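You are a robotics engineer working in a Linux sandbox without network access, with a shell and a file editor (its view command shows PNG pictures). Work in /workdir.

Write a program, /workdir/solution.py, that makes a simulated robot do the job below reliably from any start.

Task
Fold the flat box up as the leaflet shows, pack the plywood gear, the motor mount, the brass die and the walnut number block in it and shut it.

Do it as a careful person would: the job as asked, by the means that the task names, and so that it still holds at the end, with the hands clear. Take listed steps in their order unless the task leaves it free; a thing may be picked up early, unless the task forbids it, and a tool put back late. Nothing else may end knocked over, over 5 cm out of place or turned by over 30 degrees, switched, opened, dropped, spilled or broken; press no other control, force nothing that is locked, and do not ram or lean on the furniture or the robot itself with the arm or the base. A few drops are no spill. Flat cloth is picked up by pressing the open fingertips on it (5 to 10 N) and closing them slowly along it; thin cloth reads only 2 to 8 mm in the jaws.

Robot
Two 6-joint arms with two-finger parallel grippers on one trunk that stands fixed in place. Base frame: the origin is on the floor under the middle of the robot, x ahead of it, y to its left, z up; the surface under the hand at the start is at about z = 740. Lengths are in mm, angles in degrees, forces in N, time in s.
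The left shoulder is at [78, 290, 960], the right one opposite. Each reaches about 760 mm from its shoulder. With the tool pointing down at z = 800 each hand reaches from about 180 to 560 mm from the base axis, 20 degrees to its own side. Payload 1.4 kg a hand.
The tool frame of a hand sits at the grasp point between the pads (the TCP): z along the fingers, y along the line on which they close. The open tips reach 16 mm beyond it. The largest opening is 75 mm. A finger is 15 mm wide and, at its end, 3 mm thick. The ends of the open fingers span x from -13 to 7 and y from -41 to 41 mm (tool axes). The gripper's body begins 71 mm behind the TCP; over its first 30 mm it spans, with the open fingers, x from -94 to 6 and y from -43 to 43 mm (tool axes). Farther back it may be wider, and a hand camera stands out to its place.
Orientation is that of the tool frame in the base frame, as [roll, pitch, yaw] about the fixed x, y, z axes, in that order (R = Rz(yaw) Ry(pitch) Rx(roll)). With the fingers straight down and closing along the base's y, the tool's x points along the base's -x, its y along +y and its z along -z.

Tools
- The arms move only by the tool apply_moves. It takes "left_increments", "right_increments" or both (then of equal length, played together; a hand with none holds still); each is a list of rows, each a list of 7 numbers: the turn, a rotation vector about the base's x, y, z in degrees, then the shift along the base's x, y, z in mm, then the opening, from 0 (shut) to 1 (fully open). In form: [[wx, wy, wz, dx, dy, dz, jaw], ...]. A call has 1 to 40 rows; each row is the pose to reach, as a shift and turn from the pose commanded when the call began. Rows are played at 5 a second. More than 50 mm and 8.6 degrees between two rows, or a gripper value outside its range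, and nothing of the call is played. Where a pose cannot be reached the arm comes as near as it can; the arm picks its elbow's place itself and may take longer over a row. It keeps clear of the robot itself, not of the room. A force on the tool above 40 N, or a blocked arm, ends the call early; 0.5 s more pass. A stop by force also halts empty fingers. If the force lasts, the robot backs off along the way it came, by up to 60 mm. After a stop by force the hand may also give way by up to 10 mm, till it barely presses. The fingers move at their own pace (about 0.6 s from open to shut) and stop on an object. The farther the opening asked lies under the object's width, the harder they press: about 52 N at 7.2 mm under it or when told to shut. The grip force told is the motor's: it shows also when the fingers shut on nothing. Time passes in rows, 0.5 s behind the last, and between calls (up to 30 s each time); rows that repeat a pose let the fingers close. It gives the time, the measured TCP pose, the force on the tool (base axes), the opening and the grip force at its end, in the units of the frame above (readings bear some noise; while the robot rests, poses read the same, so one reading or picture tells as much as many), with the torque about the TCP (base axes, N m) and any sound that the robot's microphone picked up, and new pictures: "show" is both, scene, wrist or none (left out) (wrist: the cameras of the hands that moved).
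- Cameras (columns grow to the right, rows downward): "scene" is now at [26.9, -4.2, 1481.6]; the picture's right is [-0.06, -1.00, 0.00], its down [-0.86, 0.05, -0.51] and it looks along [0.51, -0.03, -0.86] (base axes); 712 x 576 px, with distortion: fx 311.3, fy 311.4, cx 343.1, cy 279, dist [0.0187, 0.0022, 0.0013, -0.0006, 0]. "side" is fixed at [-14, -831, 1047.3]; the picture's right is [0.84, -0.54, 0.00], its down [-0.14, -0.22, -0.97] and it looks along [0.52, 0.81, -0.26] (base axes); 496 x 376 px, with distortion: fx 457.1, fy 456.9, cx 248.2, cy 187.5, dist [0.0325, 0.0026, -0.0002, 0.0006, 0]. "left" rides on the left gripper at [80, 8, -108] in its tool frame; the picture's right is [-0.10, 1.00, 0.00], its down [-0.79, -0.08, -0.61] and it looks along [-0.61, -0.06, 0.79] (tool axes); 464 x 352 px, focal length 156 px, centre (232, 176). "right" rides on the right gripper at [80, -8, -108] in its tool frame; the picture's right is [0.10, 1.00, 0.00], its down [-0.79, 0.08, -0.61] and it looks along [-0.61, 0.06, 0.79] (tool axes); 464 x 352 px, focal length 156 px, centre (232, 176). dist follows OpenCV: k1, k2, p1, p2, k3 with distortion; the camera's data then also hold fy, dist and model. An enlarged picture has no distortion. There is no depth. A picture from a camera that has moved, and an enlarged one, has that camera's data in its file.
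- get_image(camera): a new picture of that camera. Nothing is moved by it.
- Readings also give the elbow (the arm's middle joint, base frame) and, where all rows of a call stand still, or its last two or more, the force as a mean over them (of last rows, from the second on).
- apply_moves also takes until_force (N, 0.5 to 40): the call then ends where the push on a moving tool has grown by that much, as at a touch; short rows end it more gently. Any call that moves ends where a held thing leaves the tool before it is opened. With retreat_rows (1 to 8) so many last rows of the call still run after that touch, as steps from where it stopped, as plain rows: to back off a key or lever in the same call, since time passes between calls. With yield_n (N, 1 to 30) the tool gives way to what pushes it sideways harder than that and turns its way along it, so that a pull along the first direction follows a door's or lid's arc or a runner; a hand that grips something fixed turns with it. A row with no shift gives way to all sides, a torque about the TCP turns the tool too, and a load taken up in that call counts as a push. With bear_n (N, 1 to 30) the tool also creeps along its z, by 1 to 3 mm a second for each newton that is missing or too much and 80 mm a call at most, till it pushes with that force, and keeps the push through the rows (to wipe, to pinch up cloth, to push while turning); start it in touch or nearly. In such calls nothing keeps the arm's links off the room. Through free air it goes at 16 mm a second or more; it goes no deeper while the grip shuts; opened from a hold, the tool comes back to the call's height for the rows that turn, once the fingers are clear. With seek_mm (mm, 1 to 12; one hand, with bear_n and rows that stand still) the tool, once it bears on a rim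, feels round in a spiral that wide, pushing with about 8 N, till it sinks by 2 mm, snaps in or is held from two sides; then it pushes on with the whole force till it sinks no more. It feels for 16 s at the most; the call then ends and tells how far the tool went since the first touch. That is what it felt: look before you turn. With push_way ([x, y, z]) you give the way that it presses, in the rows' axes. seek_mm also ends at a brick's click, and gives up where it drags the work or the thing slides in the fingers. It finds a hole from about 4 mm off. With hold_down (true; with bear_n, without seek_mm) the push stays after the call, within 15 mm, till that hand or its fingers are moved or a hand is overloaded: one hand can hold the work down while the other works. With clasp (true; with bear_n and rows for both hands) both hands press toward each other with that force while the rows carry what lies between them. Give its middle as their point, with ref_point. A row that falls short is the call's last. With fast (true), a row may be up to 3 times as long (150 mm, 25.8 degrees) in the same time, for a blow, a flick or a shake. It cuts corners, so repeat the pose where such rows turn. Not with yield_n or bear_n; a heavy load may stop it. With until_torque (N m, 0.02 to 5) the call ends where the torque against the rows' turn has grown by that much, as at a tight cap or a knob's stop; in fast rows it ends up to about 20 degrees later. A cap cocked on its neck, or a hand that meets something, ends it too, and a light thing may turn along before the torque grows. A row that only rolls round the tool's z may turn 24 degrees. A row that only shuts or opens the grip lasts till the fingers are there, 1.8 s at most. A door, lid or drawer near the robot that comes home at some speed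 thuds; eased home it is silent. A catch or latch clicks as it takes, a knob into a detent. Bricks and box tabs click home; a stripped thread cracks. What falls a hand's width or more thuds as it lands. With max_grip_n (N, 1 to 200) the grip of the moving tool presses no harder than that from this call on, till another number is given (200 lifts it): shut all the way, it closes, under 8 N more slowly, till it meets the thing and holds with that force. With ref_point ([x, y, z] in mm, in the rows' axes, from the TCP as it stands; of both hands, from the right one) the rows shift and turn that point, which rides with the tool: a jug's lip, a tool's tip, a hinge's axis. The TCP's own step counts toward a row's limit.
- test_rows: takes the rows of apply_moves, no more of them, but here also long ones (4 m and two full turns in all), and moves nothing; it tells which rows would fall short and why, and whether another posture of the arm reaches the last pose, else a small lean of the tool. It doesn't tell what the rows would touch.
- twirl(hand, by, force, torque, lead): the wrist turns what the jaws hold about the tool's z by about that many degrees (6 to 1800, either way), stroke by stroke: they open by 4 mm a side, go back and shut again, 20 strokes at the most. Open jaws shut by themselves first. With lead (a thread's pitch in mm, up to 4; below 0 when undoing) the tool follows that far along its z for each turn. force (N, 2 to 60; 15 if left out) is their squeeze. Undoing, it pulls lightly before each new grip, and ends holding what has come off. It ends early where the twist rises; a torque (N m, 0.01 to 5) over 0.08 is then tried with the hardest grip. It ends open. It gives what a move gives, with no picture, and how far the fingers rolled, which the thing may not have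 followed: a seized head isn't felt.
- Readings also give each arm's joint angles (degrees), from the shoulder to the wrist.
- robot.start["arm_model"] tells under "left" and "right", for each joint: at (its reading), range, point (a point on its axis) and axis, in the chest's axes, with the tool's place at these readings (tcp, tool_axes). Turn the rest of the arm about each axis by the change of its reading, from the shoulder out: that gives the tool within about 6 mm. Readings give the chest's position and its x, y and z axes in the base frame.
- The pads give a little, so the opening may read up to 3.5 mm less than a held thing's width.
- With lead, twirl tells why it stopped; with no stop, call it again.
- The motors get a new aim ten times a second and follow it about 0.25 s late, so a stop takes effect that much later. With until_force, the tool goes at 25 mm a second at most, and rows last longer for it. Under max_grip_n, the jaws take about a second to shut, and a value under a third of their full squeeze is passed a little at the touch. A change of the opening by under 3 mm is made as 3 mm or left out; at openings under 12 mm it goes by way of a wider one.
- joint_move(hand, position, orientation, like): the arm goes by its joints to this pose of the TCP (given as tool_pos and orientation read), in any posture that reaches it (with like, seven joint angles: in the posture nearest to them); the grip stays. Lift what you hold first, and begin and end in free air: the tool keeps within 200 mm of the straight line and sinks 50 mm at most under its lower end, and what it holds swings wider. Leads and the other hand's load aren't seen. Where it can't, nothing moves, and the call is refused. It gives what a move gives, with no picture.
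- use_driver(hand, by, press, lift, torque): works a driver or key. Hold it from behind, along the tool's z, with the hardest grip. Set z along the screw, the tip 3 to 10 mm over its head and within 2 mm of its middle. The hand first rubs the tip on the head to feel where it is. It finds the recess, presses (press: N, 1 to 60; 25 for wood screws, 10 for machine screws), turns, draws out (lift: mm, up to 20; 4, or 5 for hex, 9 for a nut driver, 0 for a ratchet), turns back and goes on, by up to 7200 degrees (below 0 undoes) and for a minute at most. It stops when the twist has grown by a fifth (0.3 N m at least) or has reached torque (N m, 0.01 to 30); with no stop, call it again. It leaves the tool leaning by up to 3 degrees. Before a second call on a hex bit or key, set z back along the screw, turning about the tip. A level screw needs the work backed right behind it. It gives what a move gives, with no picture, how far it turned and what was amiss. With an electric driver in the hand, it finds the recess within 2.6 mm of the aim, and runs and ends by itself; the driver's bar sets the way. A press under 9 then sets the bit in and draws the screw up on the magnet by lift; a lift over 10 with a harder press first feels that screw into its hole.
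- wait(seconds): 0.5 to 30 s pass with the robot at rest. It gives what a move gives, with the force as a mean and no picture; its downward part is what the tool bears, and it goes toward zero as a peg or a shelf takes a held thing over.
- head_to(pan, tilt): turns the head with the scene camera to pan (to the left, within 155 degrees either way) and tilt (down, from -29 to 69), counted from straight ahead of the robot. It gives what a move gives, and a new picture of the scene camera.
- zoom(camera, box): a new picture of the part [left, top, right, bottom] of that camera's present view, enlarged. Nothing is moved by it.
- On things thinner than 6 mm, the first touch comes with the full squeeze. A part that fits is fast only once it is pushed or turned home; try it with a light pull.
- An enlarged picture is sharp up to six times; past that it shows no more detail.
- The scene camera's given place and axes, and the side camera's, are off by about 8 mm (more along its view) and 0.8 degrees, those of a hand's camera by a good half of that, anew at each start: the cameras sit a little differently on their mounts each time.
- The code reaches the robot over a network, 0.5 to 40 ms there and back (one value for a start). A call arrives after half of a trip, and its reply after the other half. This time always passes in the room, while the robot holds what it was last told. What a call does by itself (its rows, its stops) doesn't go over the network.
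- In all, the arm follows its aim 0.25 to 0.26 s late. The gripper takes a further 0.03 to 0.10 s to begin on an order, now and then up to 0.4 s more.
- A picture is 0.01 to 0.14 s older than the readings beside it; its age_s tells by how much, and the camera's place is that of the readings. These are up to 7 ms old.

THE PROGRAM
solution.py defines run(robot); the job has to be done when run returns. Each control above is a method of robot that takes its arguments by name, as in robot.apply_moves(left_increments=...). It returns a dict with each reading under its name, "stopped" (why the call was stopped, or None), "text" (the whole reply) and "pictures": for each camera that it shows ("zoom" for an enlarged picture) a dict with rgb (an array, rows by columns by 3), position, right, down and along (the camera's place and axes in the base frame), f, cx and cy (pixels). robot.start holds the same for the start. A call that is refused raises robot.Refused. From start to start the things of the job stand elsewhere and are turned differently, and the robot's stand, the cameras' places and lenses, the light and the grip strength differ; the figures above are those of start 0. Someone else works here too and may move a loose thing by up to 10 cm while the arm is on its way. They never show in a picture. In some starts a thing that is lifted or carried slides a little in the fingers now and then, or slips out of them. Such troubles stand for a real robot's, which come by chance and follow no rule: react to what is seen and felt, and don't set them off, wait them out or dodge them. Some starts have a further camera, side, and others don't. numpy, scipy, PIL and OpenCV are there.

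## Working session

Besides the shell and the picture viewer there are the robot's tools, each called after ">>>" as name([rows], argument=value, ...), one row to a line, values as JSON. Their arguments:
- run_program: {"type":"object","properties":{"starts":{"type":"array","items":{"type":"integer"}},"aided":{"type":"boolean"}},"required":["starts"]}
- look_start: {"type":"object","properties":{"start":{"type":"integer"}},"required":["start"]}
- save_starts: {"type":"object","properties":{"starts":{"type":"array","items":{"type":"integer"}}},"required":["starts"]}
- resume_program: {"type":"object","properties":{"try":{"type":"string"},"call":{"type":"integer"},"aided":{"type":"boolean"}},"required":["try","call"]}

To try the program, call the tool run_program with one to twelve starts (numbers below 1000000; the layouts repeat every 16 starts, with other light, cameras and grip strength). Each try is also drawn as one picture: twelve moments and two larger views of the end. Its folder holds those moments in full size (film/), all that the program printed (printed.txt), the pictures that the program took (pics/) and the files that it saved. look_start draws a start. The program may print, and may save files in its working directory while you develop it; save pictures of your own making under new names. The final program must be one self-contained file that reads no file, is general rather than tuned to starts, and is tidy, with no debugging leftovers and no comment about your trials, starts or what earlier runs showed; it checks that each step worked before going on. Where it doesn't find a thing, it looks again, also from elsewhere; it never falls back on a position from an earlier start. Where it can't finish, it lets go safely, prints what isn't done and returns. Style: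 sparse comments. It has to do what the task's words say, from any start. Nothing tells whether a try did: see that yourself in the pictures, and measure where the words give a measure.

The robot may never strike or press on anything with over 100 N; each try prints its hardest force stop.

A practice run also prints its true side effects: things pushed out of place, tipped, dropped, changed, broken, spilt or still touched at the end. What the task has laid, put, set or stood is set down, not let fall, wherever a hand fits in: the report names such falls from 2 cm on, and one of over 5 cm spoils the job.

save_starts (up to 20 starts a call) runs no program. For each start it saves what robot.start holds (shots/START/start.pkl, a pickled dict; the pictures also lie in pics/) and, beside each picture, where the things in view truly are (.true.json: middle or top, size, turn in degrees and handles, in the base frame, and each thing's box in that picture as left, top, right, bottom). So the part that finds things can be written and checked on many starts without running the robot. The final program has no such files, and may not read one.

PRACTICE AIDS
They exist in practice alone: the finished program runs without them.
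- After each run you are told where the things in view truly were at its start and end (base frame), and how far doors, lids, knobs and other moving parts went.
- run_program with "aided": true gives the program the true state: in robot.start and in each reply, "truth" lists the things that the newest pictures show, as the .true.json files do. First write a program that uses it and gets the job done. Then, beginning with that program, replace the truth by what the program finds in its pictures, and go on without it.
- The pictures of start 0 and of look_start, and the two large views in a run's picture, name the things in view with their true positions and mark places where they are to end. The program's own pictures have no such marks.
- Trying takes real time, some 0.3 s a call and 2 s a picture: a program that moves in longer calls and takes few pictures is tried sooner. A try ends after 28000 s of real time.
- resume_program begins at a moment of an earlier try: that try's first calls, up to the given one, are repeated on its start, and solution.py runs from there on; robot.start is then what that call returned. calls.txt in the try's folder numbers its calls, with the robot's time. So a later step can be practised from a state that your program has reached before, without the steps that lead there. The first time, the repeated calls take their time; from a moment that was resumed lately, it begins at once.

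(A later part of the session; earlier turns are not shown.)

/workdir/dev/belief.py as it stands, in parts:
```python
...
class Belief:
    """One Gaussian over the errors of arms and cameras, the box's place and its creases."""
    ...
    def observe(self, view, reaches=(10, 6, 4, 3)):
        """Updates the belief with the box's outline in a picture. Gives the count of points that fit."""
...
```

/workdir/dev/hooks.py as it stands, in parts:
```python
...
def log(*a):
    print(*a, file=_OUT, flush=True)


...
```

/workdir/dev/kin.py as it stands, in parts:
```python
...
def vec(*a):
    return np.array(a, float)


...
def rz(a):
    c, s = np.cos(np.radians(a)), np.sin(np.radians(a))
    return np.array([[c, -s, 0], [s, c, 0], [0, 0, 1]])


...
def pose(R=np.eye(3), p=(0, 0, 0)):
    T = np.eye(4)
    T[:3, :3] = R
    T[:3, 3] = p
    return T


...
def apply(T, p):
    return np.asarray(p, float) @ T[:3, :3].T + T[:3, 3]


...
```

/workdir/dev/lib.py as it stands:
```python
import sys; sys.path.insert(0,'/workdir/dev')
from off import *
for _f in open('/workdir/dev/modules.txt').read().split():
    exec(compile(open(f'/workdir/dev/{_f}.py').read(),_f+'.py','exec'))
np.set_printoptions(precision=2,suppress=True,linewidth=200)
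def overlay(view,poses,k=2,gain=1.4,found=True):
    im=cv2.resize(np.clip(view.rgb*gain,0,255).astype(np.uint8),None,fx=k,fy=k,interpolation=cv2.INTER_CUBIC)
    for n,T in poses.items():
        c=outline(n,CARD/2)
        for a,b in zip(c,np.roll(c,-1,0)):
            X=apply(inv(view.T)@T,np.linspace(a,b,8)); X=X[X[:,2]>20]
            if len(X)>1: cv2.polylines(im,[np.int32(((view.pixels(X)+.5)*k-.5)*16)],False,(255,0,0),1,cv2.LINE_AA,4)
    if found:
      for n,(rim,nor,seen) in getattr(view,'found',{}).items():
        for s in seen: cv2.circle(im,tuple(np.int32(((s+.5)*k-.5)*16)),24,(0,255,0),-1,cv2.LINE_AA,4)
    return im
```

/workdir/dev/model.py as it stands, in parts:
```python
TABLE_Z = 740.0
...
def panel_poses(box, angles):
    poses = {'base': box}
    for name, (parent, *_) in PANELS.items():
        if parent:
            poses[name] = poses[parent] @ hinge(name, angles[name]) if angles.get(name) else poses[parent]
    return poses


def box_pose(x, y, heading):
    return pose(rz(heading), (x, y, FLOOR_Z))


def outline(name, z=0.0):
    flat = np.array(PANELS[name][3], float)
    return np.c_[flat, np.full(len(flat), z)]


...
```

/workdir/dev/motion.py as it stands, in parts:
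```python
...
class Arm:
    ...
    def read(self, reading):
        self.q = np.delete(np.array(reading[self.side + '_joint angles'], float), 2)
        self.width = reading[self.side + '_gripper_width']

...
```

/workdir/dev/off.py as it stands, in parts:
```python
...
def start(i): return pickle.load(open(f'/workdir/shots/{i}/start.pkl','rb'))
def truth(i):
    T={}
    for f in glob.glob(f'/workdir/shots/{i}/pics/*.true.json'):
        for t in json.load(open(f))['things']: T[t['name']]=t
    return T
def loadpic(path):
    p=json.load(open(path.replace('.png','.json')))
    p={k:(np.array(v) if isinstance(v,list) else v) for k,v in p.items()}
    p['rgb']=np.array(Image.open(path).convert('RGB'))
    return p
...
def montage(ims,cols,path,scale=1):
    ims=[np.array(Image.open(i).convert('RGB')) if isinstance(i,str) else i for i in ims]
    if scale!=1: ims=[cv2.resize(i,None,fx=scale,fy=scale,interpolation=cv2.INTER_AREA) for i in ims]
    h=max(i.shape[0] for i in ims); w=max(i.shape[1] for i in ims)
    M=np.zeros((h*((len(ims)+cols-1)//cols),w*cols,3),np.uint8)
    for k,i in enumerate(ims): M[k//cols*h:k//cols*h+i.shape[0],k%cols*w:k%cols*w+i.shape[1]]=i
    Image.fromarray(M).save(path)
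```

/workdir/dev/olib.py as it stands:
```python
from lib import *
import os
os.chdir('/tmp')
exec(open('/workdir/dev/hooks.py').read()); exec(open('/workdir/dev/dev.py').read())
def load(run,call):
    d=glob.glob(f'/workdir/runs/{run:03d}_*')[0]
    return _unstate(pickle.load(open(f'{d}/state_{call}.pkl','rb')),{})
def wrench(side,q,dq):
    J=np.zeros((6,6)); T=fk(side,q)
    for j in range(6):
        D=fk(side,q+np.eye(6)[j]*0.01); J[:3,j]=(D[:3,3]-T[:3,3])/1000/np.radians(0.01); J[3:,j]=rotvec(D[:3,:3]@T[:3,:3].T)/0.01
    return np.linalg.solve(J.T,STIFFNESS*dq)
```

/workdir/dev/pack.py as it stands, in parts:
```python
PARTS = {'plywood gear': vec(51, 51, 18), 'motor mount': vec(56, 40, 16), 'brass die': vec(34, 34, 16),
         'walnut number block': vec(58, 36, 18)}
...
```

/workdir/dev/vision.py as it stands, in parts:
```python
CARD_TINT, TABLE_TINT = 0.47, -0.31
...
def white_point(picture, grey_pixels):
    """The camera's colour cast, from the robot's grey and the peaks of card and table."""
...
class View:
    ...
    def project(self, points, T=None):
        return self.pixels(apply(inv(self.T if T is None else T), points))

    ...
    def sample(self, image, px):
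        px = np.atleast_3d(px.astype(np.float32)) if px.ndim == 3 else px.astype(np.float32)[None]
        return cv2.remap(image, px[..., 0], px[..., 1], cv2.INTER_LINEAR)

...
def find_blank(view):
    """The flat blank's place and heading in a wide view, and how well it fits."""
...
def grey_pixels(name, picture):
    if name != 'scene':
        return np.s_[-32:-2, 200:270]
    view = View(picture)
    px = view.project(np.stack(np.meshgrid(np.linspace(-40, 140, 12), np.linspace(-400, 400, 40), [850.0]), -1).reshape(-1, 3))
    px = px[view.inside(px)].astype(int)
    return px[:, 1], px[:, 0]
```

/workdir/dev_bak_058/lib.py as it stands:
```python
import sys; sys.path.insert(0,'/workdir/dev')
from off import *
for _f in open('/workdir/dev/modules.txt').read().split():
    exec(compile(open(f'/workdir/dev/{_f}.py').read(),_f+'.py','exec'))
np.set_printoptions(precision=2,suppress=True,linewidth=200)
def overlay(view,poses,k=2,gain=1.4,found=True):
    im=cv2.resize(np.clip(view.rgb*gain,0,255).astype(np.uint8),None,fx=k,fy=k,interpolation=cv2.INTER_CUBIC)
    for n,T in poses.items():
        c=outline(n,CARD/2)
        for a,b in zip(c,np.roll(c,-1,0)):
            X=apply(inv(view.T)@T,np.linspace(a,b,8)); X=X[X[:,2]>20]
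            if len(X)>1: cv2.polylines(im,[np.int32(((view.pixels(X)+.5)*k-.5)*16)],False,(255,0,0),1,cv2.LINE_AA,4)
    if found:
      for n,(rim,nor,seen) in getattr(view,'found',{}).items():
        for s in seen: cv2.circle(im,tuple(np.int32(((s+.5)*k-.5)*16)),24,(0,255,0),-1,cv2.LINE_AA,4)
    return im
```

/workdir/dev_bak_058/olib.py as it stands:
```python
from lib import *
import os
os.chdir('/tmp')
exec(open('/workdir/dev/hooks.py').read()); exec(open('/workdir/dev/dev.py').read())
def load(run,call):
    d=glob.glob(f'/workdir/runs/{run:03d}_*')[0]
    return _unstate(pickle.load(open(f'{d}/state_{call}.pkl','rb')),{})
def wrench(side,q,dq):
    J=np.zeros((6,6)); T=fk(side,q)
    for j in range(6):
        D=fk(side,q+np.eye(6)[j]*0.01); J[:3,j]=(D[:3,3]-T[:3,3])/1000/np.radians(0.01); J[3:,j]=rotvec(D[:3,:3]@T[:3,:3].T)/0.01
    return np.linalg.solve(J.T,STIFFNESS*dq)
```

```bash
cd /workdir/dev; sed -n 18,40p off.py; cat see.py e3.py e8.py; echo ------; tail -32 ../runs/053_start14/solution.py | cut -c1-260 | grep -v '^SAVED='; du -sh ../runs; df -h /workdir | tail -1
```

```text
    if 'dist' in p:
        k1,k2,p1,p2,k3=p['dist']; r2=x*x+y*y; g=1+k1*r2+k2*r2**2+k3*r2**3
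        x,y=x*g+2*p1*x*y+p2*(r2+2*x*x), y*g+p1*(r2+2*y*y)+2*p2*x*y
    u=np.stack([p['f']*x+p['cx'],p.get('fy',p['f'])*y+p['cy']],-1)
    u[z<1]=-1e4
    return u
def rect(p,X):
    u=proj(p,X).astype(np.float32)
    return cv2.remap(p['rgb'],u[...,0],u[...,1],cv2.INTER_LINEAR)
def montage(ims,cols,path,scale=1):
    ims=[np.array(Image.open(i).convert('RGB')) if isinstance(i,str) else i for i in ims]
    if scale!=1: ims=[cv2.resize(i,None,fx=scale,fy=scale,interpolation=cv2.INTER_AREA) for i in ims]
    h=max(i.shape[0] for i in ims); w=max(i.shape[1] for i in ims)
    M=np.zeros((h*((len(ims)+cols-1)//cols),w*cols,3),np.uint8)
    for k,i in enumerate(ims): M[k//cols*h:k//cols*h+i.shape[0],k%cols*w:k%cols*w+i.shape[1]]=i
    Image.fromarray(M).save(path)
import sys,glob,os
from off import *
d=sorted(glob.glob('/workdir/runs/*'))[-1] if sys.argv[1]=='last' else glob.glob(f'/workdir/runs/{int(sys.argv[1]):03d}_*')[0]
f=sorted(glob.glob(d+'/snap_*.jpg'))
if len(sys.argv)>3: f=f[int(sys.argv[2])-1:int(sys.argv[3])]
elif len(sys.argv)>2: f=[f[int(i)-1] for i in sys.argv[2].split(',')]
else: print(d); print(open(d+'/log.txt').read())
if f: montage(f[:12],min(4,len(f)),'/tmp/a.png',1 if len(f)<=3 else 0.8)
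else: Image.new('RGB',(8,8)).save('/tmp/a.png')
DOWN=ry(180)
def tip_pose(R,p): return pose(R,np.asarray(p,float)-R@vec(0,0,16))
def run(robot):
    robot=Spy(robot); rig=Rig(robot); bel=rig.belief
    v=rig.view('scene',robot.start['pictures']['scene'])
    bel.x[62:65]=find_blank(v)[0]
    log(bel.observe(v),bel['box'])
    for side in SIGN: log(bel.observe(rig.view(side,robot.start['pictures'][side]),(24,14,8,4,3)),bel['box'])
    rng=np.random.default_rng(2)
    park={'left':pose(DOWN,[300,330,950]),'right':pose(rz(-40)@DOWN,[270,-390,960])}
    for side in ('right','left'):
        rig.play({OTHER[side]:rig.joint_line(OTHER[side],park[OTHER[side]])},free=True)
        if side=='left': log('scene',bel.observe(rig.picture('scene')))
        P=[]; B=bel.box()
        while len(P)<10:
            p=apply(B,[rng.uniform(-20,160),rng.uniform(-60,130),rng.uniform(60,150)])
            if p[0]<290: continue
            az=np.degrees(np.arctan2(*(p-arm_root(side))[1::-1]))
            R=rz(az)@ry(rng.uniform(-35,15))@rx(rng.uniform(-25,25))@rz(rng.uniform(-90,90))@DOWN
            T=pose(R,p); q,m=ik(side,T)
            if m<8 or q[2]<35: continue
            pts=apply(T,[[90,0,-118],[-95,0,-50],[-44,0,-166]])
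            if pts[:,0].min()<215 or apply(inv(B),pts)[:,1].min()<-110: continue
            if np.dot(unit(B[:3,3]-apply(T,[80,0,-108])),R@[-.61,0,.79])<0.75: continue
            P.append((q[5],T))
        P.sort(key=lambda a:a[0]); P=P[::2]+P[1::2][::-1]
        for _,T in P:
            rig.play({side:rig.joint_line(side,T)+[T]},free=True)
            a=rig.arms[side]; before=a.tool(); v=rig.picture(side); n=bel.observe(v,(16,8,4,3))
            log(side,'track',before[:3,3]-T[:3,3],'corr',a.tool()[:3,3]-before[:3,3],n,round(v.surprise),bel['box'])
    for side in SIGN: log(side,bel[side].round(2).tolist())
    save(rig,'calibrated')
def run(robot):
    rig=cheat(robot); rig.look('right')
    for name in ('back_ear-','back_ear+','front_ear+','front_ear-'):
        if rig.belief[name]<60: rig.fold_ear(name)
    for name in ('side+','side-'):
        if rig.belief[name]<80: rig.straighten(name)
    save(rig,'straight')
    for i in range(4):
        if rig.belief['top']+rig.belief['inner']>22: break
        rig.attempt(rig.prise,'top')
    save(rig,'prised')
    front(rig)
def front(rig):
    way,holder=rig.pin(*roll_strokes(rig.belief.angles()))
    T=rig.belief.box()@way.T; s=way.side; log(s,way.score,holder.T[2][:3,3],rotvec(way.T[-1][:3,:3]@DOWN))
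    rig.noting='front'; rig.snaps=(3,5,9,11,13,15,16,17); rig.snapat=((90,0,35),110)
    rig.follow(s,T[:3],way.opening[:3])
    rows=roll_rows(rig.belief['front'],rig.belief['top']+rig.belief['inner'])
    for i in range(3,len(T)-2):
        b=rig.force(s,T[i],way.opening[i],limit=18,lag=6,tries=3); log(np.array(rows[i])); rig.note(s,i,b)
        if b>25: break
    save(rig,'pinched')
    rig.relax(s)
    rig.follow(s,T[-2:],way.opening[-2:])
    rig.unpin(holder); rig.look(s)
    snap(rig,'end',*rig.snapat,cams=('side',s))
    save(rig,'front')
------
SAVED_CALL=365


def run(robot):
    rig=cheat(robot); rig.look('right'); s='left'; arm=rig.arms[s]; arm.load[:]=0
    box=rig.belief.box(); A=rig.belief.angles()
    rig.noting='front'; rig.snaps=(); rig.snapat=((80,0,35),110)
    T=arm.aimed(); rig.follow(s,[T,T],13); T=lifted(T,box[:3,:3]@vec(-0.5,33,3)); rig.follow(s,[T,T],13); rig.follow(s,[T,T,T],9.5); rig.note(s,0,0)
    r=rig.arms['right']; rig.follow('right',[r.aimed(),hover(r.aimed(),FLOOR_Z+90)],0); rig.look('right'); box=rig.belief.box()
    R=leanings(50,4000,3)[0]; R=R[np.abs(R[:,1,1])>0.75]; rng=np.random.default_rng(0)
    v=rng.uniform(-70,0,len(R)); low=(SHUT_FINGERS[:8]@np.swapaxes(R,-1,-2))[...,2].min(1)
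    T=tip_poses(R,np.c_[np.full(len(R),75.5),v,56-low]); T=np.stack([lifted(T,25*UP),T,T],1)
    st=Stroke(T,0,shapes_of(A,[{}]),[0,0,25],('front','top','inner','front_ear+','front_ear-'),25*(1+R[:,2,2]))
    ws=rig.room.ways(st,box,{'right'},400); L=rig.balls('left')
    w=max(ws,key=lambda w:min(arms_gap(w.balls,L).min(),25)+w.score/3); log(w.T[1],arms_gap(w.balls,L).min())
    log(rig.try_go('right',w.q[0],0)); T=box@w.T
    rig.follow('right',[T[1],T[1]],0); rig.note('right',0,0); snap(rig,'touch',*rig.snapat,cams=('side',)); save(rig,'touch')
    global MOST_LEAN
    MOST_LEAN=10
    for f in (8,14,20,24,28,32):
        rig.follow('right',[T[1]]*3,0,-f*UP); log(f,rig.reply['right_contact_force']); rig.note('right',f,0)
    snap(rig,'pressed',*rig.snapat,cams=('side',))
    save(rig,'pressed')
    rig.follow('right',[T[1],T[0]],0); rig.note('right',0,0)
    T=arm.aimed(); rig.follow(s,[T,T,T],25); rig.note(s,0,0)

_run=run
def run(robot):
    try: _run(robot)
    except Exception:
        import traceback; log(traceback.format_exc()[-1500:]); print('exception')
623M	../runs
/dev/vda        252G  2.1G   80G   3% /
```

```bash
cd /workdir/dev; python3 -c "
from off import *
montage([f'/workdir/shots/{i}/pics/'+[os.path.basename(x) for x in glob.glob(f'/workdir/shots/{i}/pics/*scene.png')][0] for i in (0,2,5,7,10,11)],3,'/tmp/a.png',0.8)
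" 2>&1 || python3 -c "
from off import *
montage([glob.glob(f'/workdir/shots/{i}/pics/*scene.png')[0] for i in (0,2,5,7,10,11)],3,'/tmp/a.png',0.8)
"; for r in 042 049 054 057 058; do ls ../runs/${r}_*/pics | grep -c png; ls ../runs/${r}_*/pics | head -8; done
```

```text
Traceback (most recent call last):
  File "<string>", line 3, in <module>
    montage([f'/workdir/shots/{i}/pics/'+[os.path.basename(x) for x in glob.glob(f'/workdir/shots/{i}/pics/*scene.png')][0] for i in (0,2,5,7,10,11)],3,'/tmp/a.png',0.8)
                                          ^^
NameError: name 'os' is not defined. Did you forget to import 'os'?
27
255_scene.json
255_scene.png
256_scene.json
256_scene.png
258_scene.json
258_scene.png
260_right.json
260_right.png
55
274_scene.json
274_scene.png
275_scene.json
275_scene.png
278_scene.json
278_scene.png
281_scene.json
281_scene.png
35
439_zoom.json
439_zoom.png
440_scene.json
440_scene.png
442_right.json
442_right.png
444_right.json
444_right.png
42
538_scene.json
538_scene.png
539_side.json
539_side.png
540_scene.json
540_scene.png
542_side.json
542_side.png
20
584_scene.json
584_scene.png
585_side.json
585_side.png
586_scene.json
586_scene.png
588_side.json
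588_side.png
```

View /tmp/a.png

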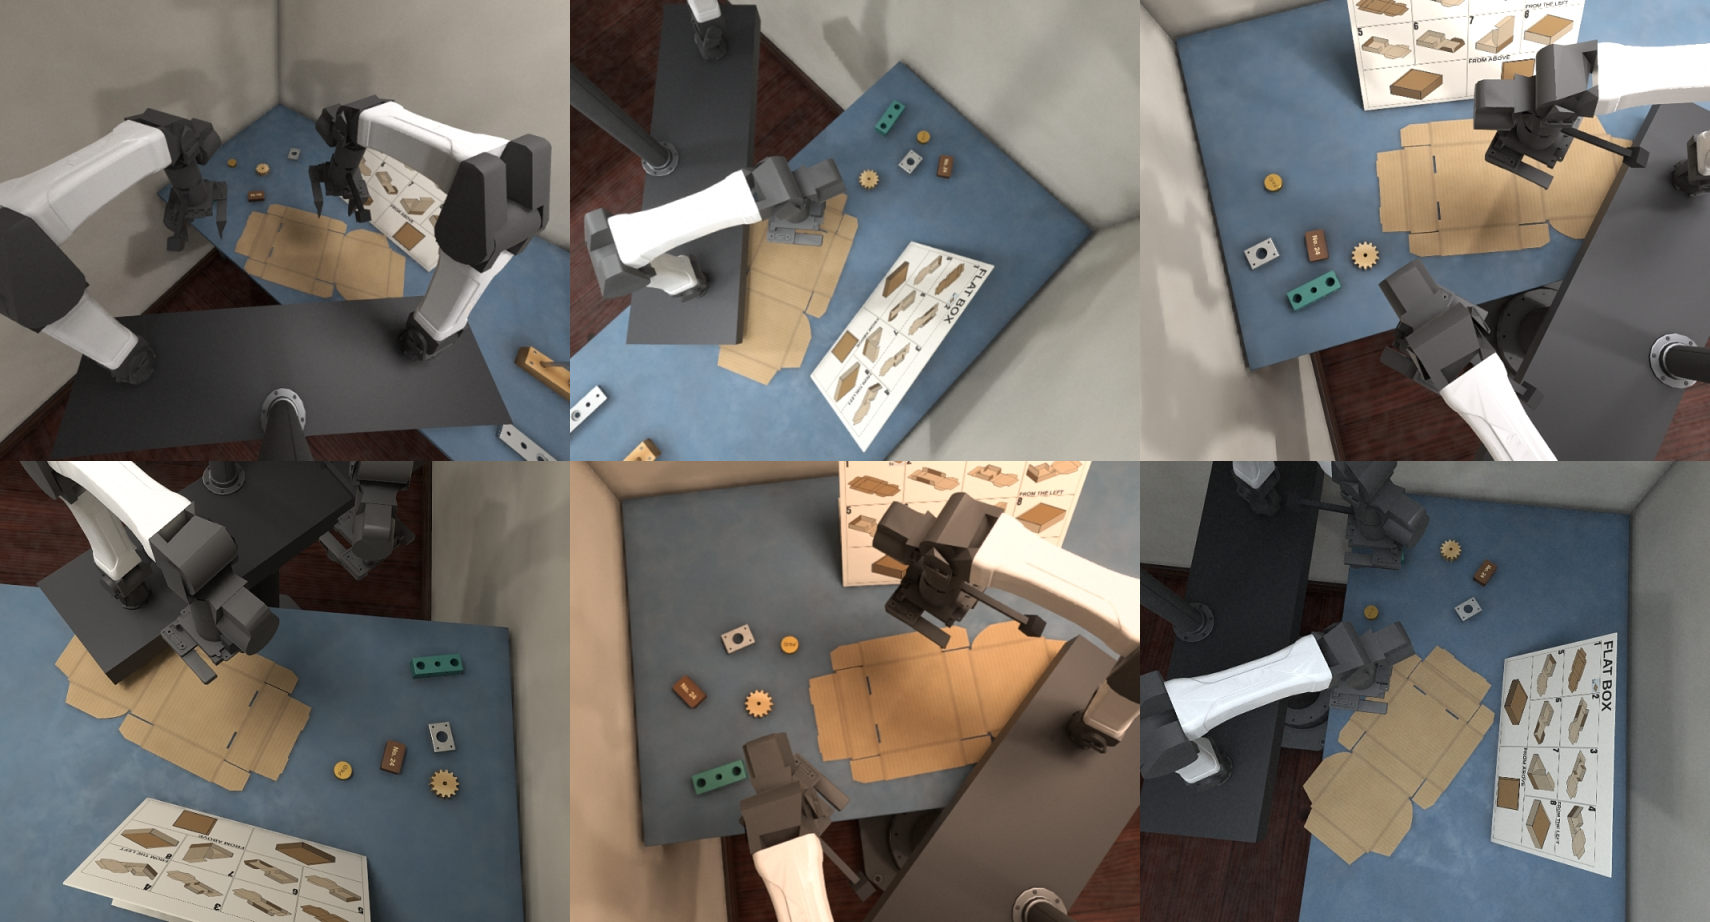

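```bash
cd /workdir/dev; for r in 031 036 040 042 045 049 053 054 055 057 058; do d=$(ls -d ../runs/${r}_*); echo $r $(ls $d/pics | grep png | sed 's/.*_//' | sort | uniq -c | tr '\n' ' '); done; ls ../runs/054_start14/pics | head -12; cat ../runs/054_start14/pics/442_right.json | head -c 1500; python3 -c "
from off import *
f=[]
for r,k in (('042',2),('049',4),('054',3),('055',3)):
    g=sorted(glob.glob(f'/workdir/runs/{r}_*/pics/*right.png')+glob.glob(f'/workdir/runs/{r}_*/pics/*left.png'))
    f+=g[::max(1,len(g)//k)][:k]
print(f); montage(f,4,'/tmp/a.png',1)
"
```

```text
031 29 scene.png 1 side.png 5 zoom.png
036 1 left.png 2 scene.png
040 4 left.png 5 scene.png 1 side.png 8 zoom.png
042 3 right.png 24 scene.png
045 10 left.png 5 scene.png 1 side.png 5 zoom.png
049 12 left.png 33 scene.png 1 side.png 9 zoom.png
053 1 left.png 6 right.png 2 scene.png 1 side.png 2 zoom.png
054 12 right.png 19 scene.png 1 side.png 3 zoom.png
055 3 right.png 17 scene.png 1 side.png 9 zoom.png
057 17 scene.png 16 side.png 9 zoom.png
058 7 scene.png 5 side.png 8 zoom.png
439_zoom.json
439_zoom.png
440_scene.json
440_scene.png
442_right.json
442_right.png
444_right.json
444_right.png
446_right.json
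446_right.png
448_right.json
448_right.png
{"position": [397.9, -130.6, 886.0], "right": [-0.7516, 0.5662, 0.3385], "down": [0.5772, 0.316, 0.753], "along": [0.3195, 0.7613, -0.5642], "f": 155.9, "cx": 232.0, "cy": 176.0, "age_s": 0.032}['/workdir/runs/042_start14/pics/260_right.png', '/workdir/runs/042_start14/pics/268_right.png', '/workdir/runs/049_start14/pics/336_left.png', '/workdir/runs/049_start14/pics/359_left.png', '/workdir/runs/049_start14/pics/379_left.png', '/workdir/runs/049_start14/pics/393_left.png', '/workdir/runs/054_start14/pics/442_right.png', '/workdir/runs/054_start14/pics/455_right.png', '/workdir/runs/054_start14/pics/483_right.png', '/workdir/runs/055_start14/pics/517_right.png', '/workdir/runs/055_start14/pics/525_right.png', '/workdir/runs/055_start14/pics/531_right.png']
```

View /tmp/a.png

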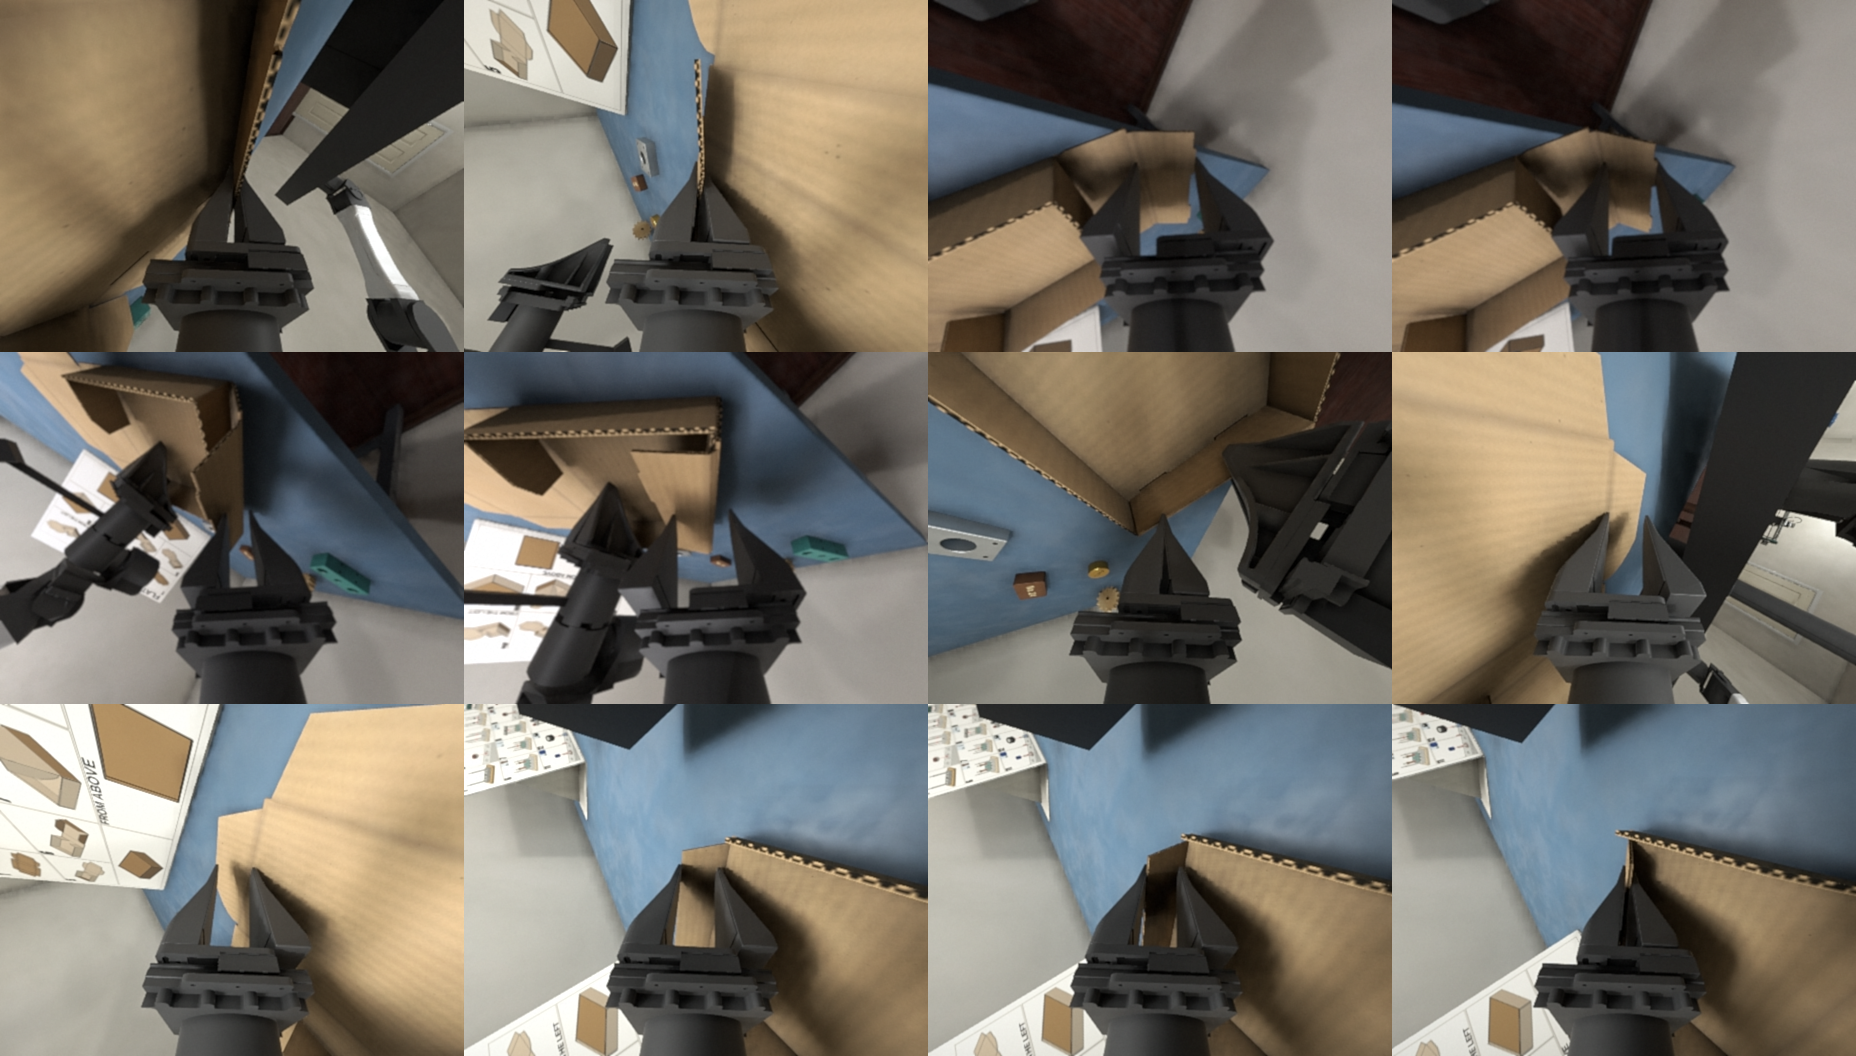

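```bash
cd /workdir/dev; cat > t2.py <<'E'
from lib import *
ims=[]
for i in range(16):
    s=start(i); p=s['pictures']['scene']; w=white_point(p,grey_pixels('scene',p)); v=View(p,w)
    xs,ys=np.arange(1250,-250,-4.),np.arange(900,-950,-4.)
    px=v.project(np.stack(np.meshgrid(xs,ys,[TABLE_Z],indexing='ij'),-1)[:,:,0])
    im=v.sample(v.soft,px); im=np.clip(im*130/np.median(v.light),0,255).astype(np.uint8)
    f=lambda x,y:(int((900-y)/4),int((1250-x)/4))
    for y in (300,-300): cv2.circle(im,f(60,y),4,(255,0,0),-1); cv2.circle(im,f(60,y),686//4,(255,255,0),1)
    for n,T in panel_poses(box_pose(400,-70,82),{}).items():
        cv2.polylines(im,[np.int32([f(*c[:2]) for c in apply(T,outline(n))])],True,(255,0,0),1)
    cv2.putText(im,str(i),(4,20),0,0.7,(255,255,0),2)
    ims.append(im)
montage(ims,4,'/tmp/a.png',1)
E
python3 t2.py; python3 -c "
from off import *
for n,t in truth(7).items(): print(t)
" | cut -c1-300 | grep -v "flat box " 
```

```text
{'name': 'flat box', 'centre': [292.0, -309.0, 741.0], 'size': [173.0, 163.0, 3.0], 'yaw': 115.0, 'tilt': 0, 'foot_top_z': [740.0, 743.0], 'box': [0, 80, 123, 186]}
{'name': 'plywood gear', 'centre': [701.0, -64.0, 749.0], 'size': [51.0, 50.0, 18.0], 'yaw': 42.0, 'tilt': 0, 'foot_top_z': [740.0, 758.0], 'box': [207, 234, 222, 246]}
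{'name': 'motor mount', 'centre': [635.0, -3.0, 748.0], 'size': [56.0, 40.0, 16.0], 'yaw': 148.0, 'tilt': 0, 'foot_top_z': [740.0, 756.0], 'box': [220, 219, 238, 235]}
{'name': 'brass die', 'centre': [562.0, -194.0, 748.0], 'size': [34.0, 34.0, 16.0], 'yaw': 100.0, 'tilt': 0, 'foot_top_z': [740.0, 756.0]}
{'name': 'walnut number block', 'centre': [604.0, -102.0, 749.0], 'size': [58.0, 36.0, 18.0], 'yaw': -57.0, 'tilt': 0, 'foot_top_z': [740.0, 758.0], 'box': [194, 217, 207, 233]}
{'name': 'carriage', 'centre': [523.0, 92.0, 754.0], 'size': [96.0, 36.0, 28.0], 'yaw': -124.0, 'tilt': 0, 'foot_top_z': [740.0, 768.0], 'box': [239, 190, 276, 215]}
```

View /tmp/a.png

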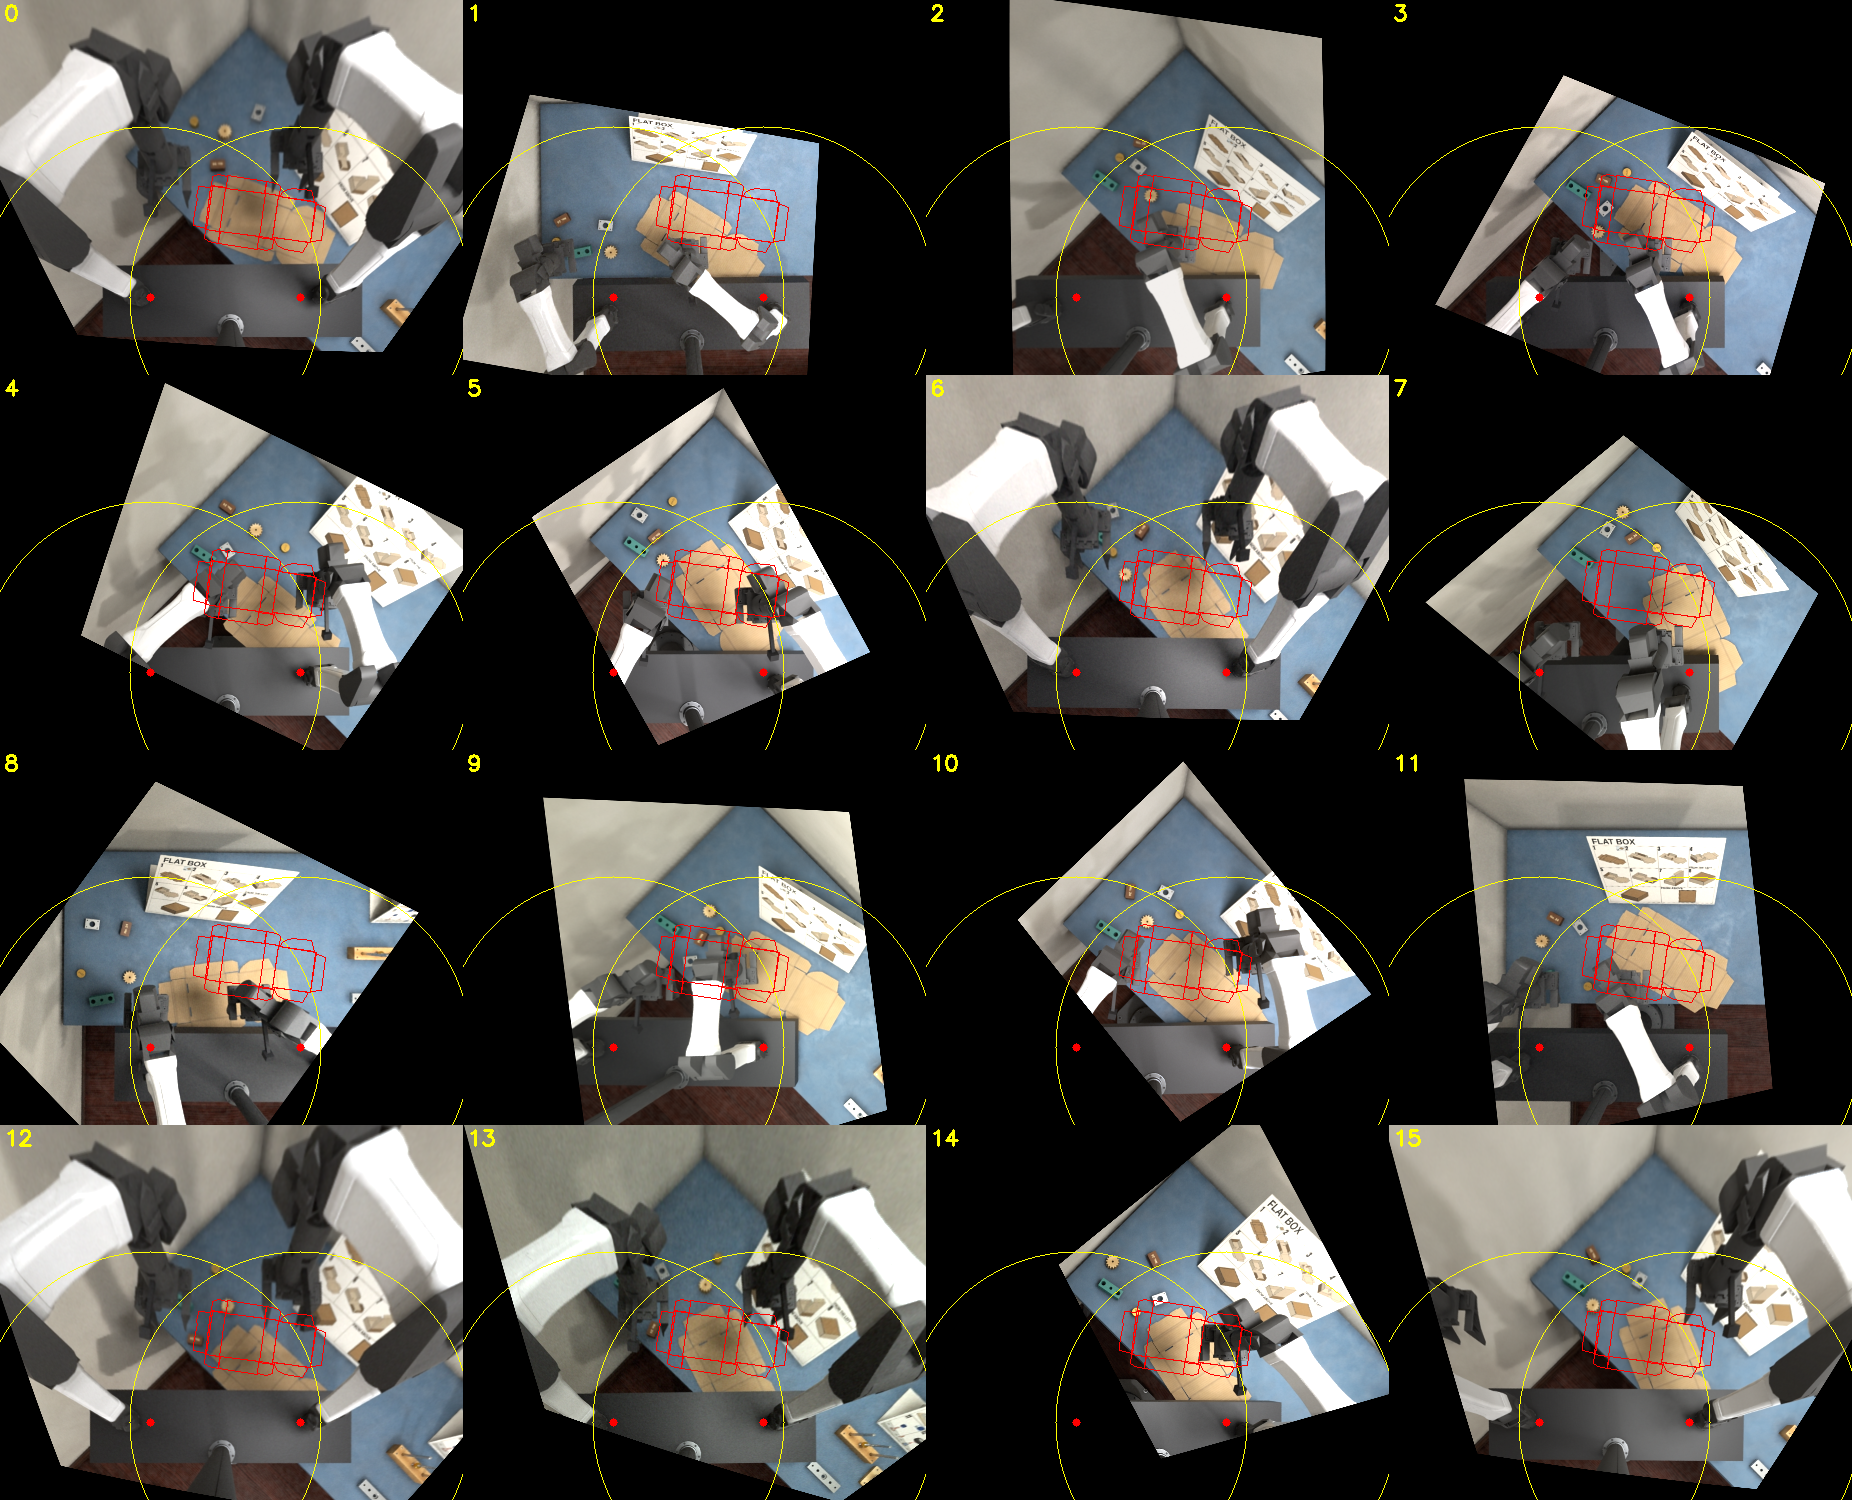

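```bash
cd /workdir/dev; cat > t2.py <<'E'
from lib import *
ims=[];S={}
for i in range(16):
    s=start(i); p=s['pictures']['scene']; w=white_point(p,grey_pixels('scene',p)); v=View(p,w); v.name='scene'
    b=Belief(find_blank(v)[0]); n=b.observe(v); tr=truth(i)
    off=b['box']-vec(*tr['flat box']['centre'][:2],tr['flat box']['yaw']-90)
    tab=v.tint<TABLE_TINT+0.1; L=np.median(v.light[tab]); card=(np.abs(v.tint-CARD_TINT)<0.05)&(v.green>0)
    print(i,n,off.round(1),'w %.2f table L %.0f tint %.2f g %.3f card L %.2f g %.3f'%(w,L,np.median(v.tint[tab]),np.median(v.green[tab]),np.median(v.light[card])/L,np.median(v.green[card])),[k for k in tr if not k.startswith('flat') and k not in PARTS])
    for n in list(PARTS)+['carriage']:
        if n not in tr: ims.append(np.zeros((100,100,3),np.uint8)); continue
        c=vec(*tr[n]['centre'])+(*off[:2],8); g=np.arange(50,-50,-1.)
        px=v.project(c+np.stack(np.meshgrid(g,g,[0],indexing='ij'),-1)[:,:,0])
        ims.append(np.clip(v.sample(v.soft,px)*100/L,0,255).astype(np.uint8))
montage(ims,15,'/tmp/a.png',1.2)
E
python3 t2.py
```

```text
0 194 [  3.  -10.5   0.5] w 0.02 table L 99 tint -0.32 g 0.016 card L 1.04 g 0.050 []
1 162 [ 3.1 -5.   0.5] w 0.22 table L 105 tint -0.29 g 0.015 card L 1.32 g 0.058 ['carriage']
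2 124 [ 3.6  3.3 -0.2] w -0.03 table L 112 tint -0.29 g 0.026 card L 1.42 g 0.058 []
3 169 [ 5.7  3.2 -0.3] w -0.06 table L 77 tint -0.31 g 0.004 card L 1.39 g 0.039 ['carriage']
4 73 [-0.3 -4.9  0.1] w 0.04 table L 90 tint -0.31 g 0.027 card L 1.12 g 0.058 []
5 143 [-1.   8.3 -0.4] w 0.01 table L 109 tint -0.31 g 0.016 card L 1.30 g 0.051 []
6 154 [ 8.  -8.6 -1. ] w -0.08 table L 120 tint -0.31 g 0.018 card L 0.98 g 0.045 ['box leaflet']
7 161 [-1.3  9.7 -0.3] w 0.05 table L 83 tint -0.30 g 0.031 card L 1.58 g 0.067 ['carriage']
8 131 [  1.2   7.1 359.2] w -0.06 table L 81 tint -0.31 g 0.028 card L 1.17 g 0.059 ['carriage']
9 171 [ 17.  -18.5  -0. ] w -0.03 table L 91 tint -0.30 g 0.042 card L 1.67 g 0.074 []
10 149 [9.6 4.6 1.2] w 0.32 table L 96 tint -0.29 g 0.011 card L 1.26 g 0.053 ['carriage', 'box leaflet']
11 171 [-10.1   1.8  -0.8] w -0.09 table L 89 tint -0.30 g 0.023 card L 1.47 g 0.060 ['carriage']
12 114 [-1.5 13.6 -0. ] w 0.16 table L 98 tint -0.31 g 0.020 card L 0.90 g 0.053 ['carriage']
13 145 [-3.5  4.4  0.7] w 0.11 table L 88 tint -0.32 g 0.052 card L 0.99 g 0.086 ['box leaflet']
14 112 [-2.4  7.6 -0.3] w 0.02 table L 89 tint -0.31 g 0.027 card L 1.40 g 0.058 []
15 144 [ 1.2 -4.2 -0.5] w 0.10 table L 114 tint -0.31 g 0.031 card L 1.05 g 0.065 []
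```

View /tmp/a.png

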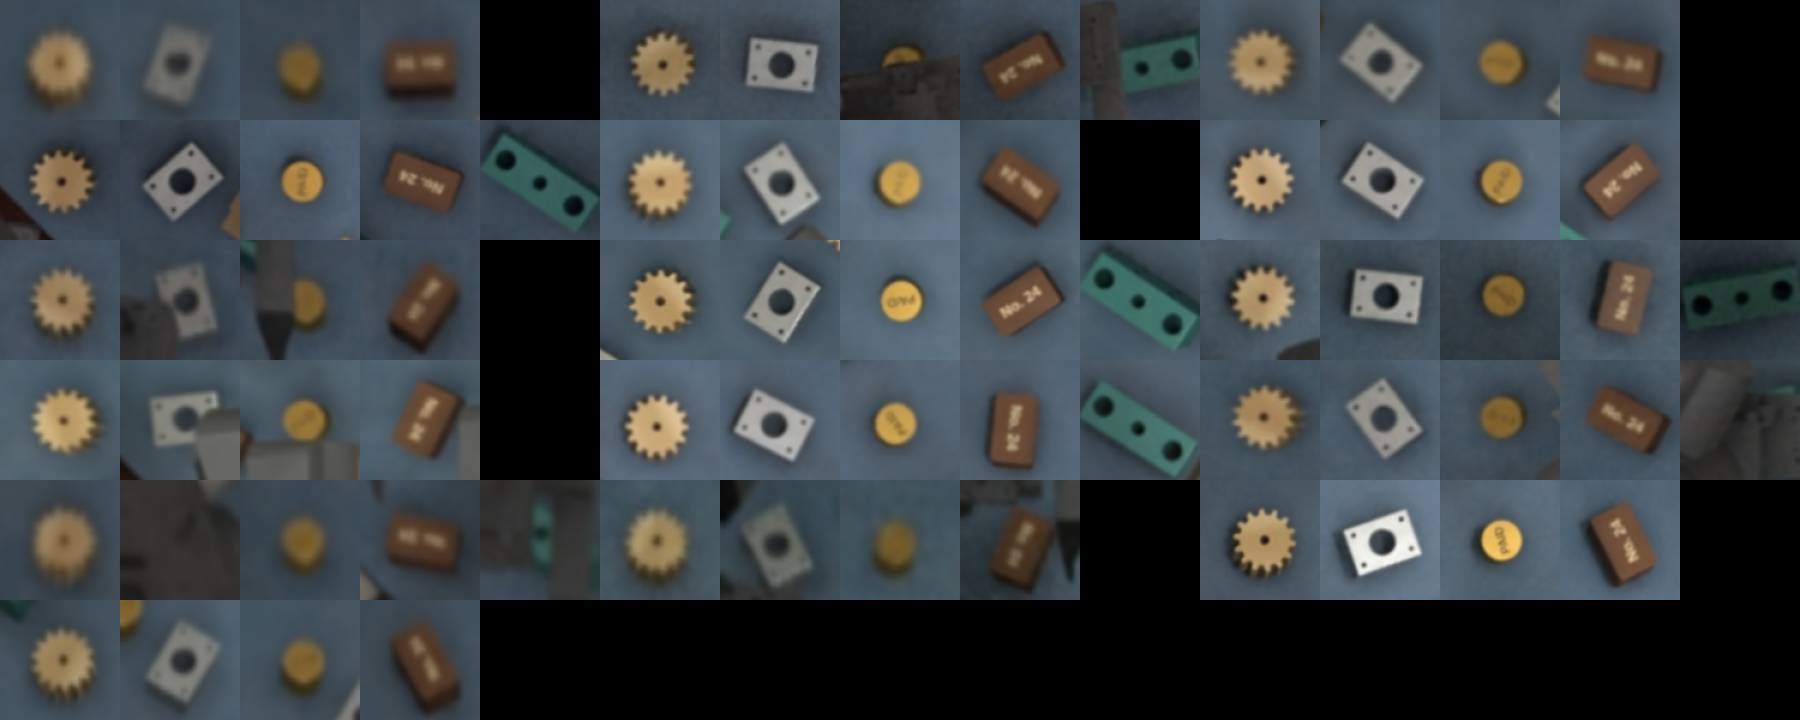

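```bash
cd /workdir/dev; cat > t2.py <<'E'
from olib import *
rig=load(54,445); print(rig.white)
ims=[]
for f,n in (('049_start14/pics/379_left.png','left'),('054_start14/pics/442_right.png','right'),('055_start14/pics/525_right.png','right')):
    v=View(loadpic('/workdir/runs/'+f),rig.white[n])
    cm=lambda a,lo,hi: cv2.applyColorMap(np.uint8(np.clip((a-lo)/(hi-lo),0,1)*255),cv2.COLORMAP_JET)[...,::-1]
    L=cv2.GaussianBlur(np.log(v.light+8),(0,0),1.0); g=np.hypot(*np.gradient(L))
    ims+=[np.uint8(v.rgb),cm(v.tint,-0.5,1.0),cm(v.green,-0.15,0.15),cm(g,0,0.1)]
montage(ims,4,'/tmp/a.png',1)
for i in (0,1,7):
    tr=truth(i); p=start(i)['pictures']['scene']; w=white_point(p,grey_pixels('scene',p)); v=View(p,w); v.name='scene'
    b=Belief(find_blank(v)[0]); b.observe(v); off=b['box']-vec(*tr['flat box']['centre'][:2],tr['flat box']['yaw']-90)
    for n in PARTS:
        T=pose(rz(tr[n]['yaw']),vec(*tr[n]['centre'])+(*off[:2],8)); pts={'plywood gear':[(12,0,0),(0,12,0)],'motor mount':[(19,0,0),(-19,0,0)],'brass die':[(8,0,0),(0,8,0)],'walnut number block':[(0,12,0),(0,-12,0)]}[n]
        px=v.project(apply(T,pts)); print(i,n,v.sample(v.tint,px)[0],v.sample(v.green,px)[0],v.sample(v.light,px)[0].round())
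print(Image.open('/workdir/runs/054_start14/pics/439_zoom.png').size, open('/workdir/runs/054_start14/pics/439_zoom.json').read())
E
python3 t2.py
```

```text
{'scene': np.float64(0.01672672525048255), 'left': np.float64(-0.031874973997473716), 'right': np.float64(-0.026388949900865558)}
0 plywood gear [0.5 0.6] [0.1 0.1] [119. 120.]
0 motor mount [0. 0.] [0. 0.] [107. 104.]
0 brass die [1.  0.6] [0.2 0.1] [82. 82.]
0 walnut number block [0.7 0.4] [ 0. -0.] [59. 61.]
1 plywood gear [0.6 0.6] [0.1 0.1] [124. 123.]
1 motor mount [0. 0.] [0. 0.] [152. 153.]
1 brass die [0.8 0.8] [0.2 0.1] [82. 55.]
1 walnut number block [0.7 0.4] [-0. -0.] [67. 47.]
7 plywood gear [0.6 0.6] [0.1 0.1] [116. 120.]
7 motor mount [0.1 0.1] [0. 0.] [125. 123.]
7 brass die [0.8 0.9] [0.2 0.2] [116. 132.]
7 walnut number block [0.6 0.6] [-0. -0.] [64. 67.]
(496, 375) {"position": [-209.8, -1093.7, 1353.8], "right": [0.8605, -0.5095, 0.0], "down": [-0.2199, -0.3714, -0.9021], "along": [0.4596, 0.7762, -0.4316], "f": 3081.9, "cx": 329.2, "cy": 224.3, "age_s": 0.074}
```

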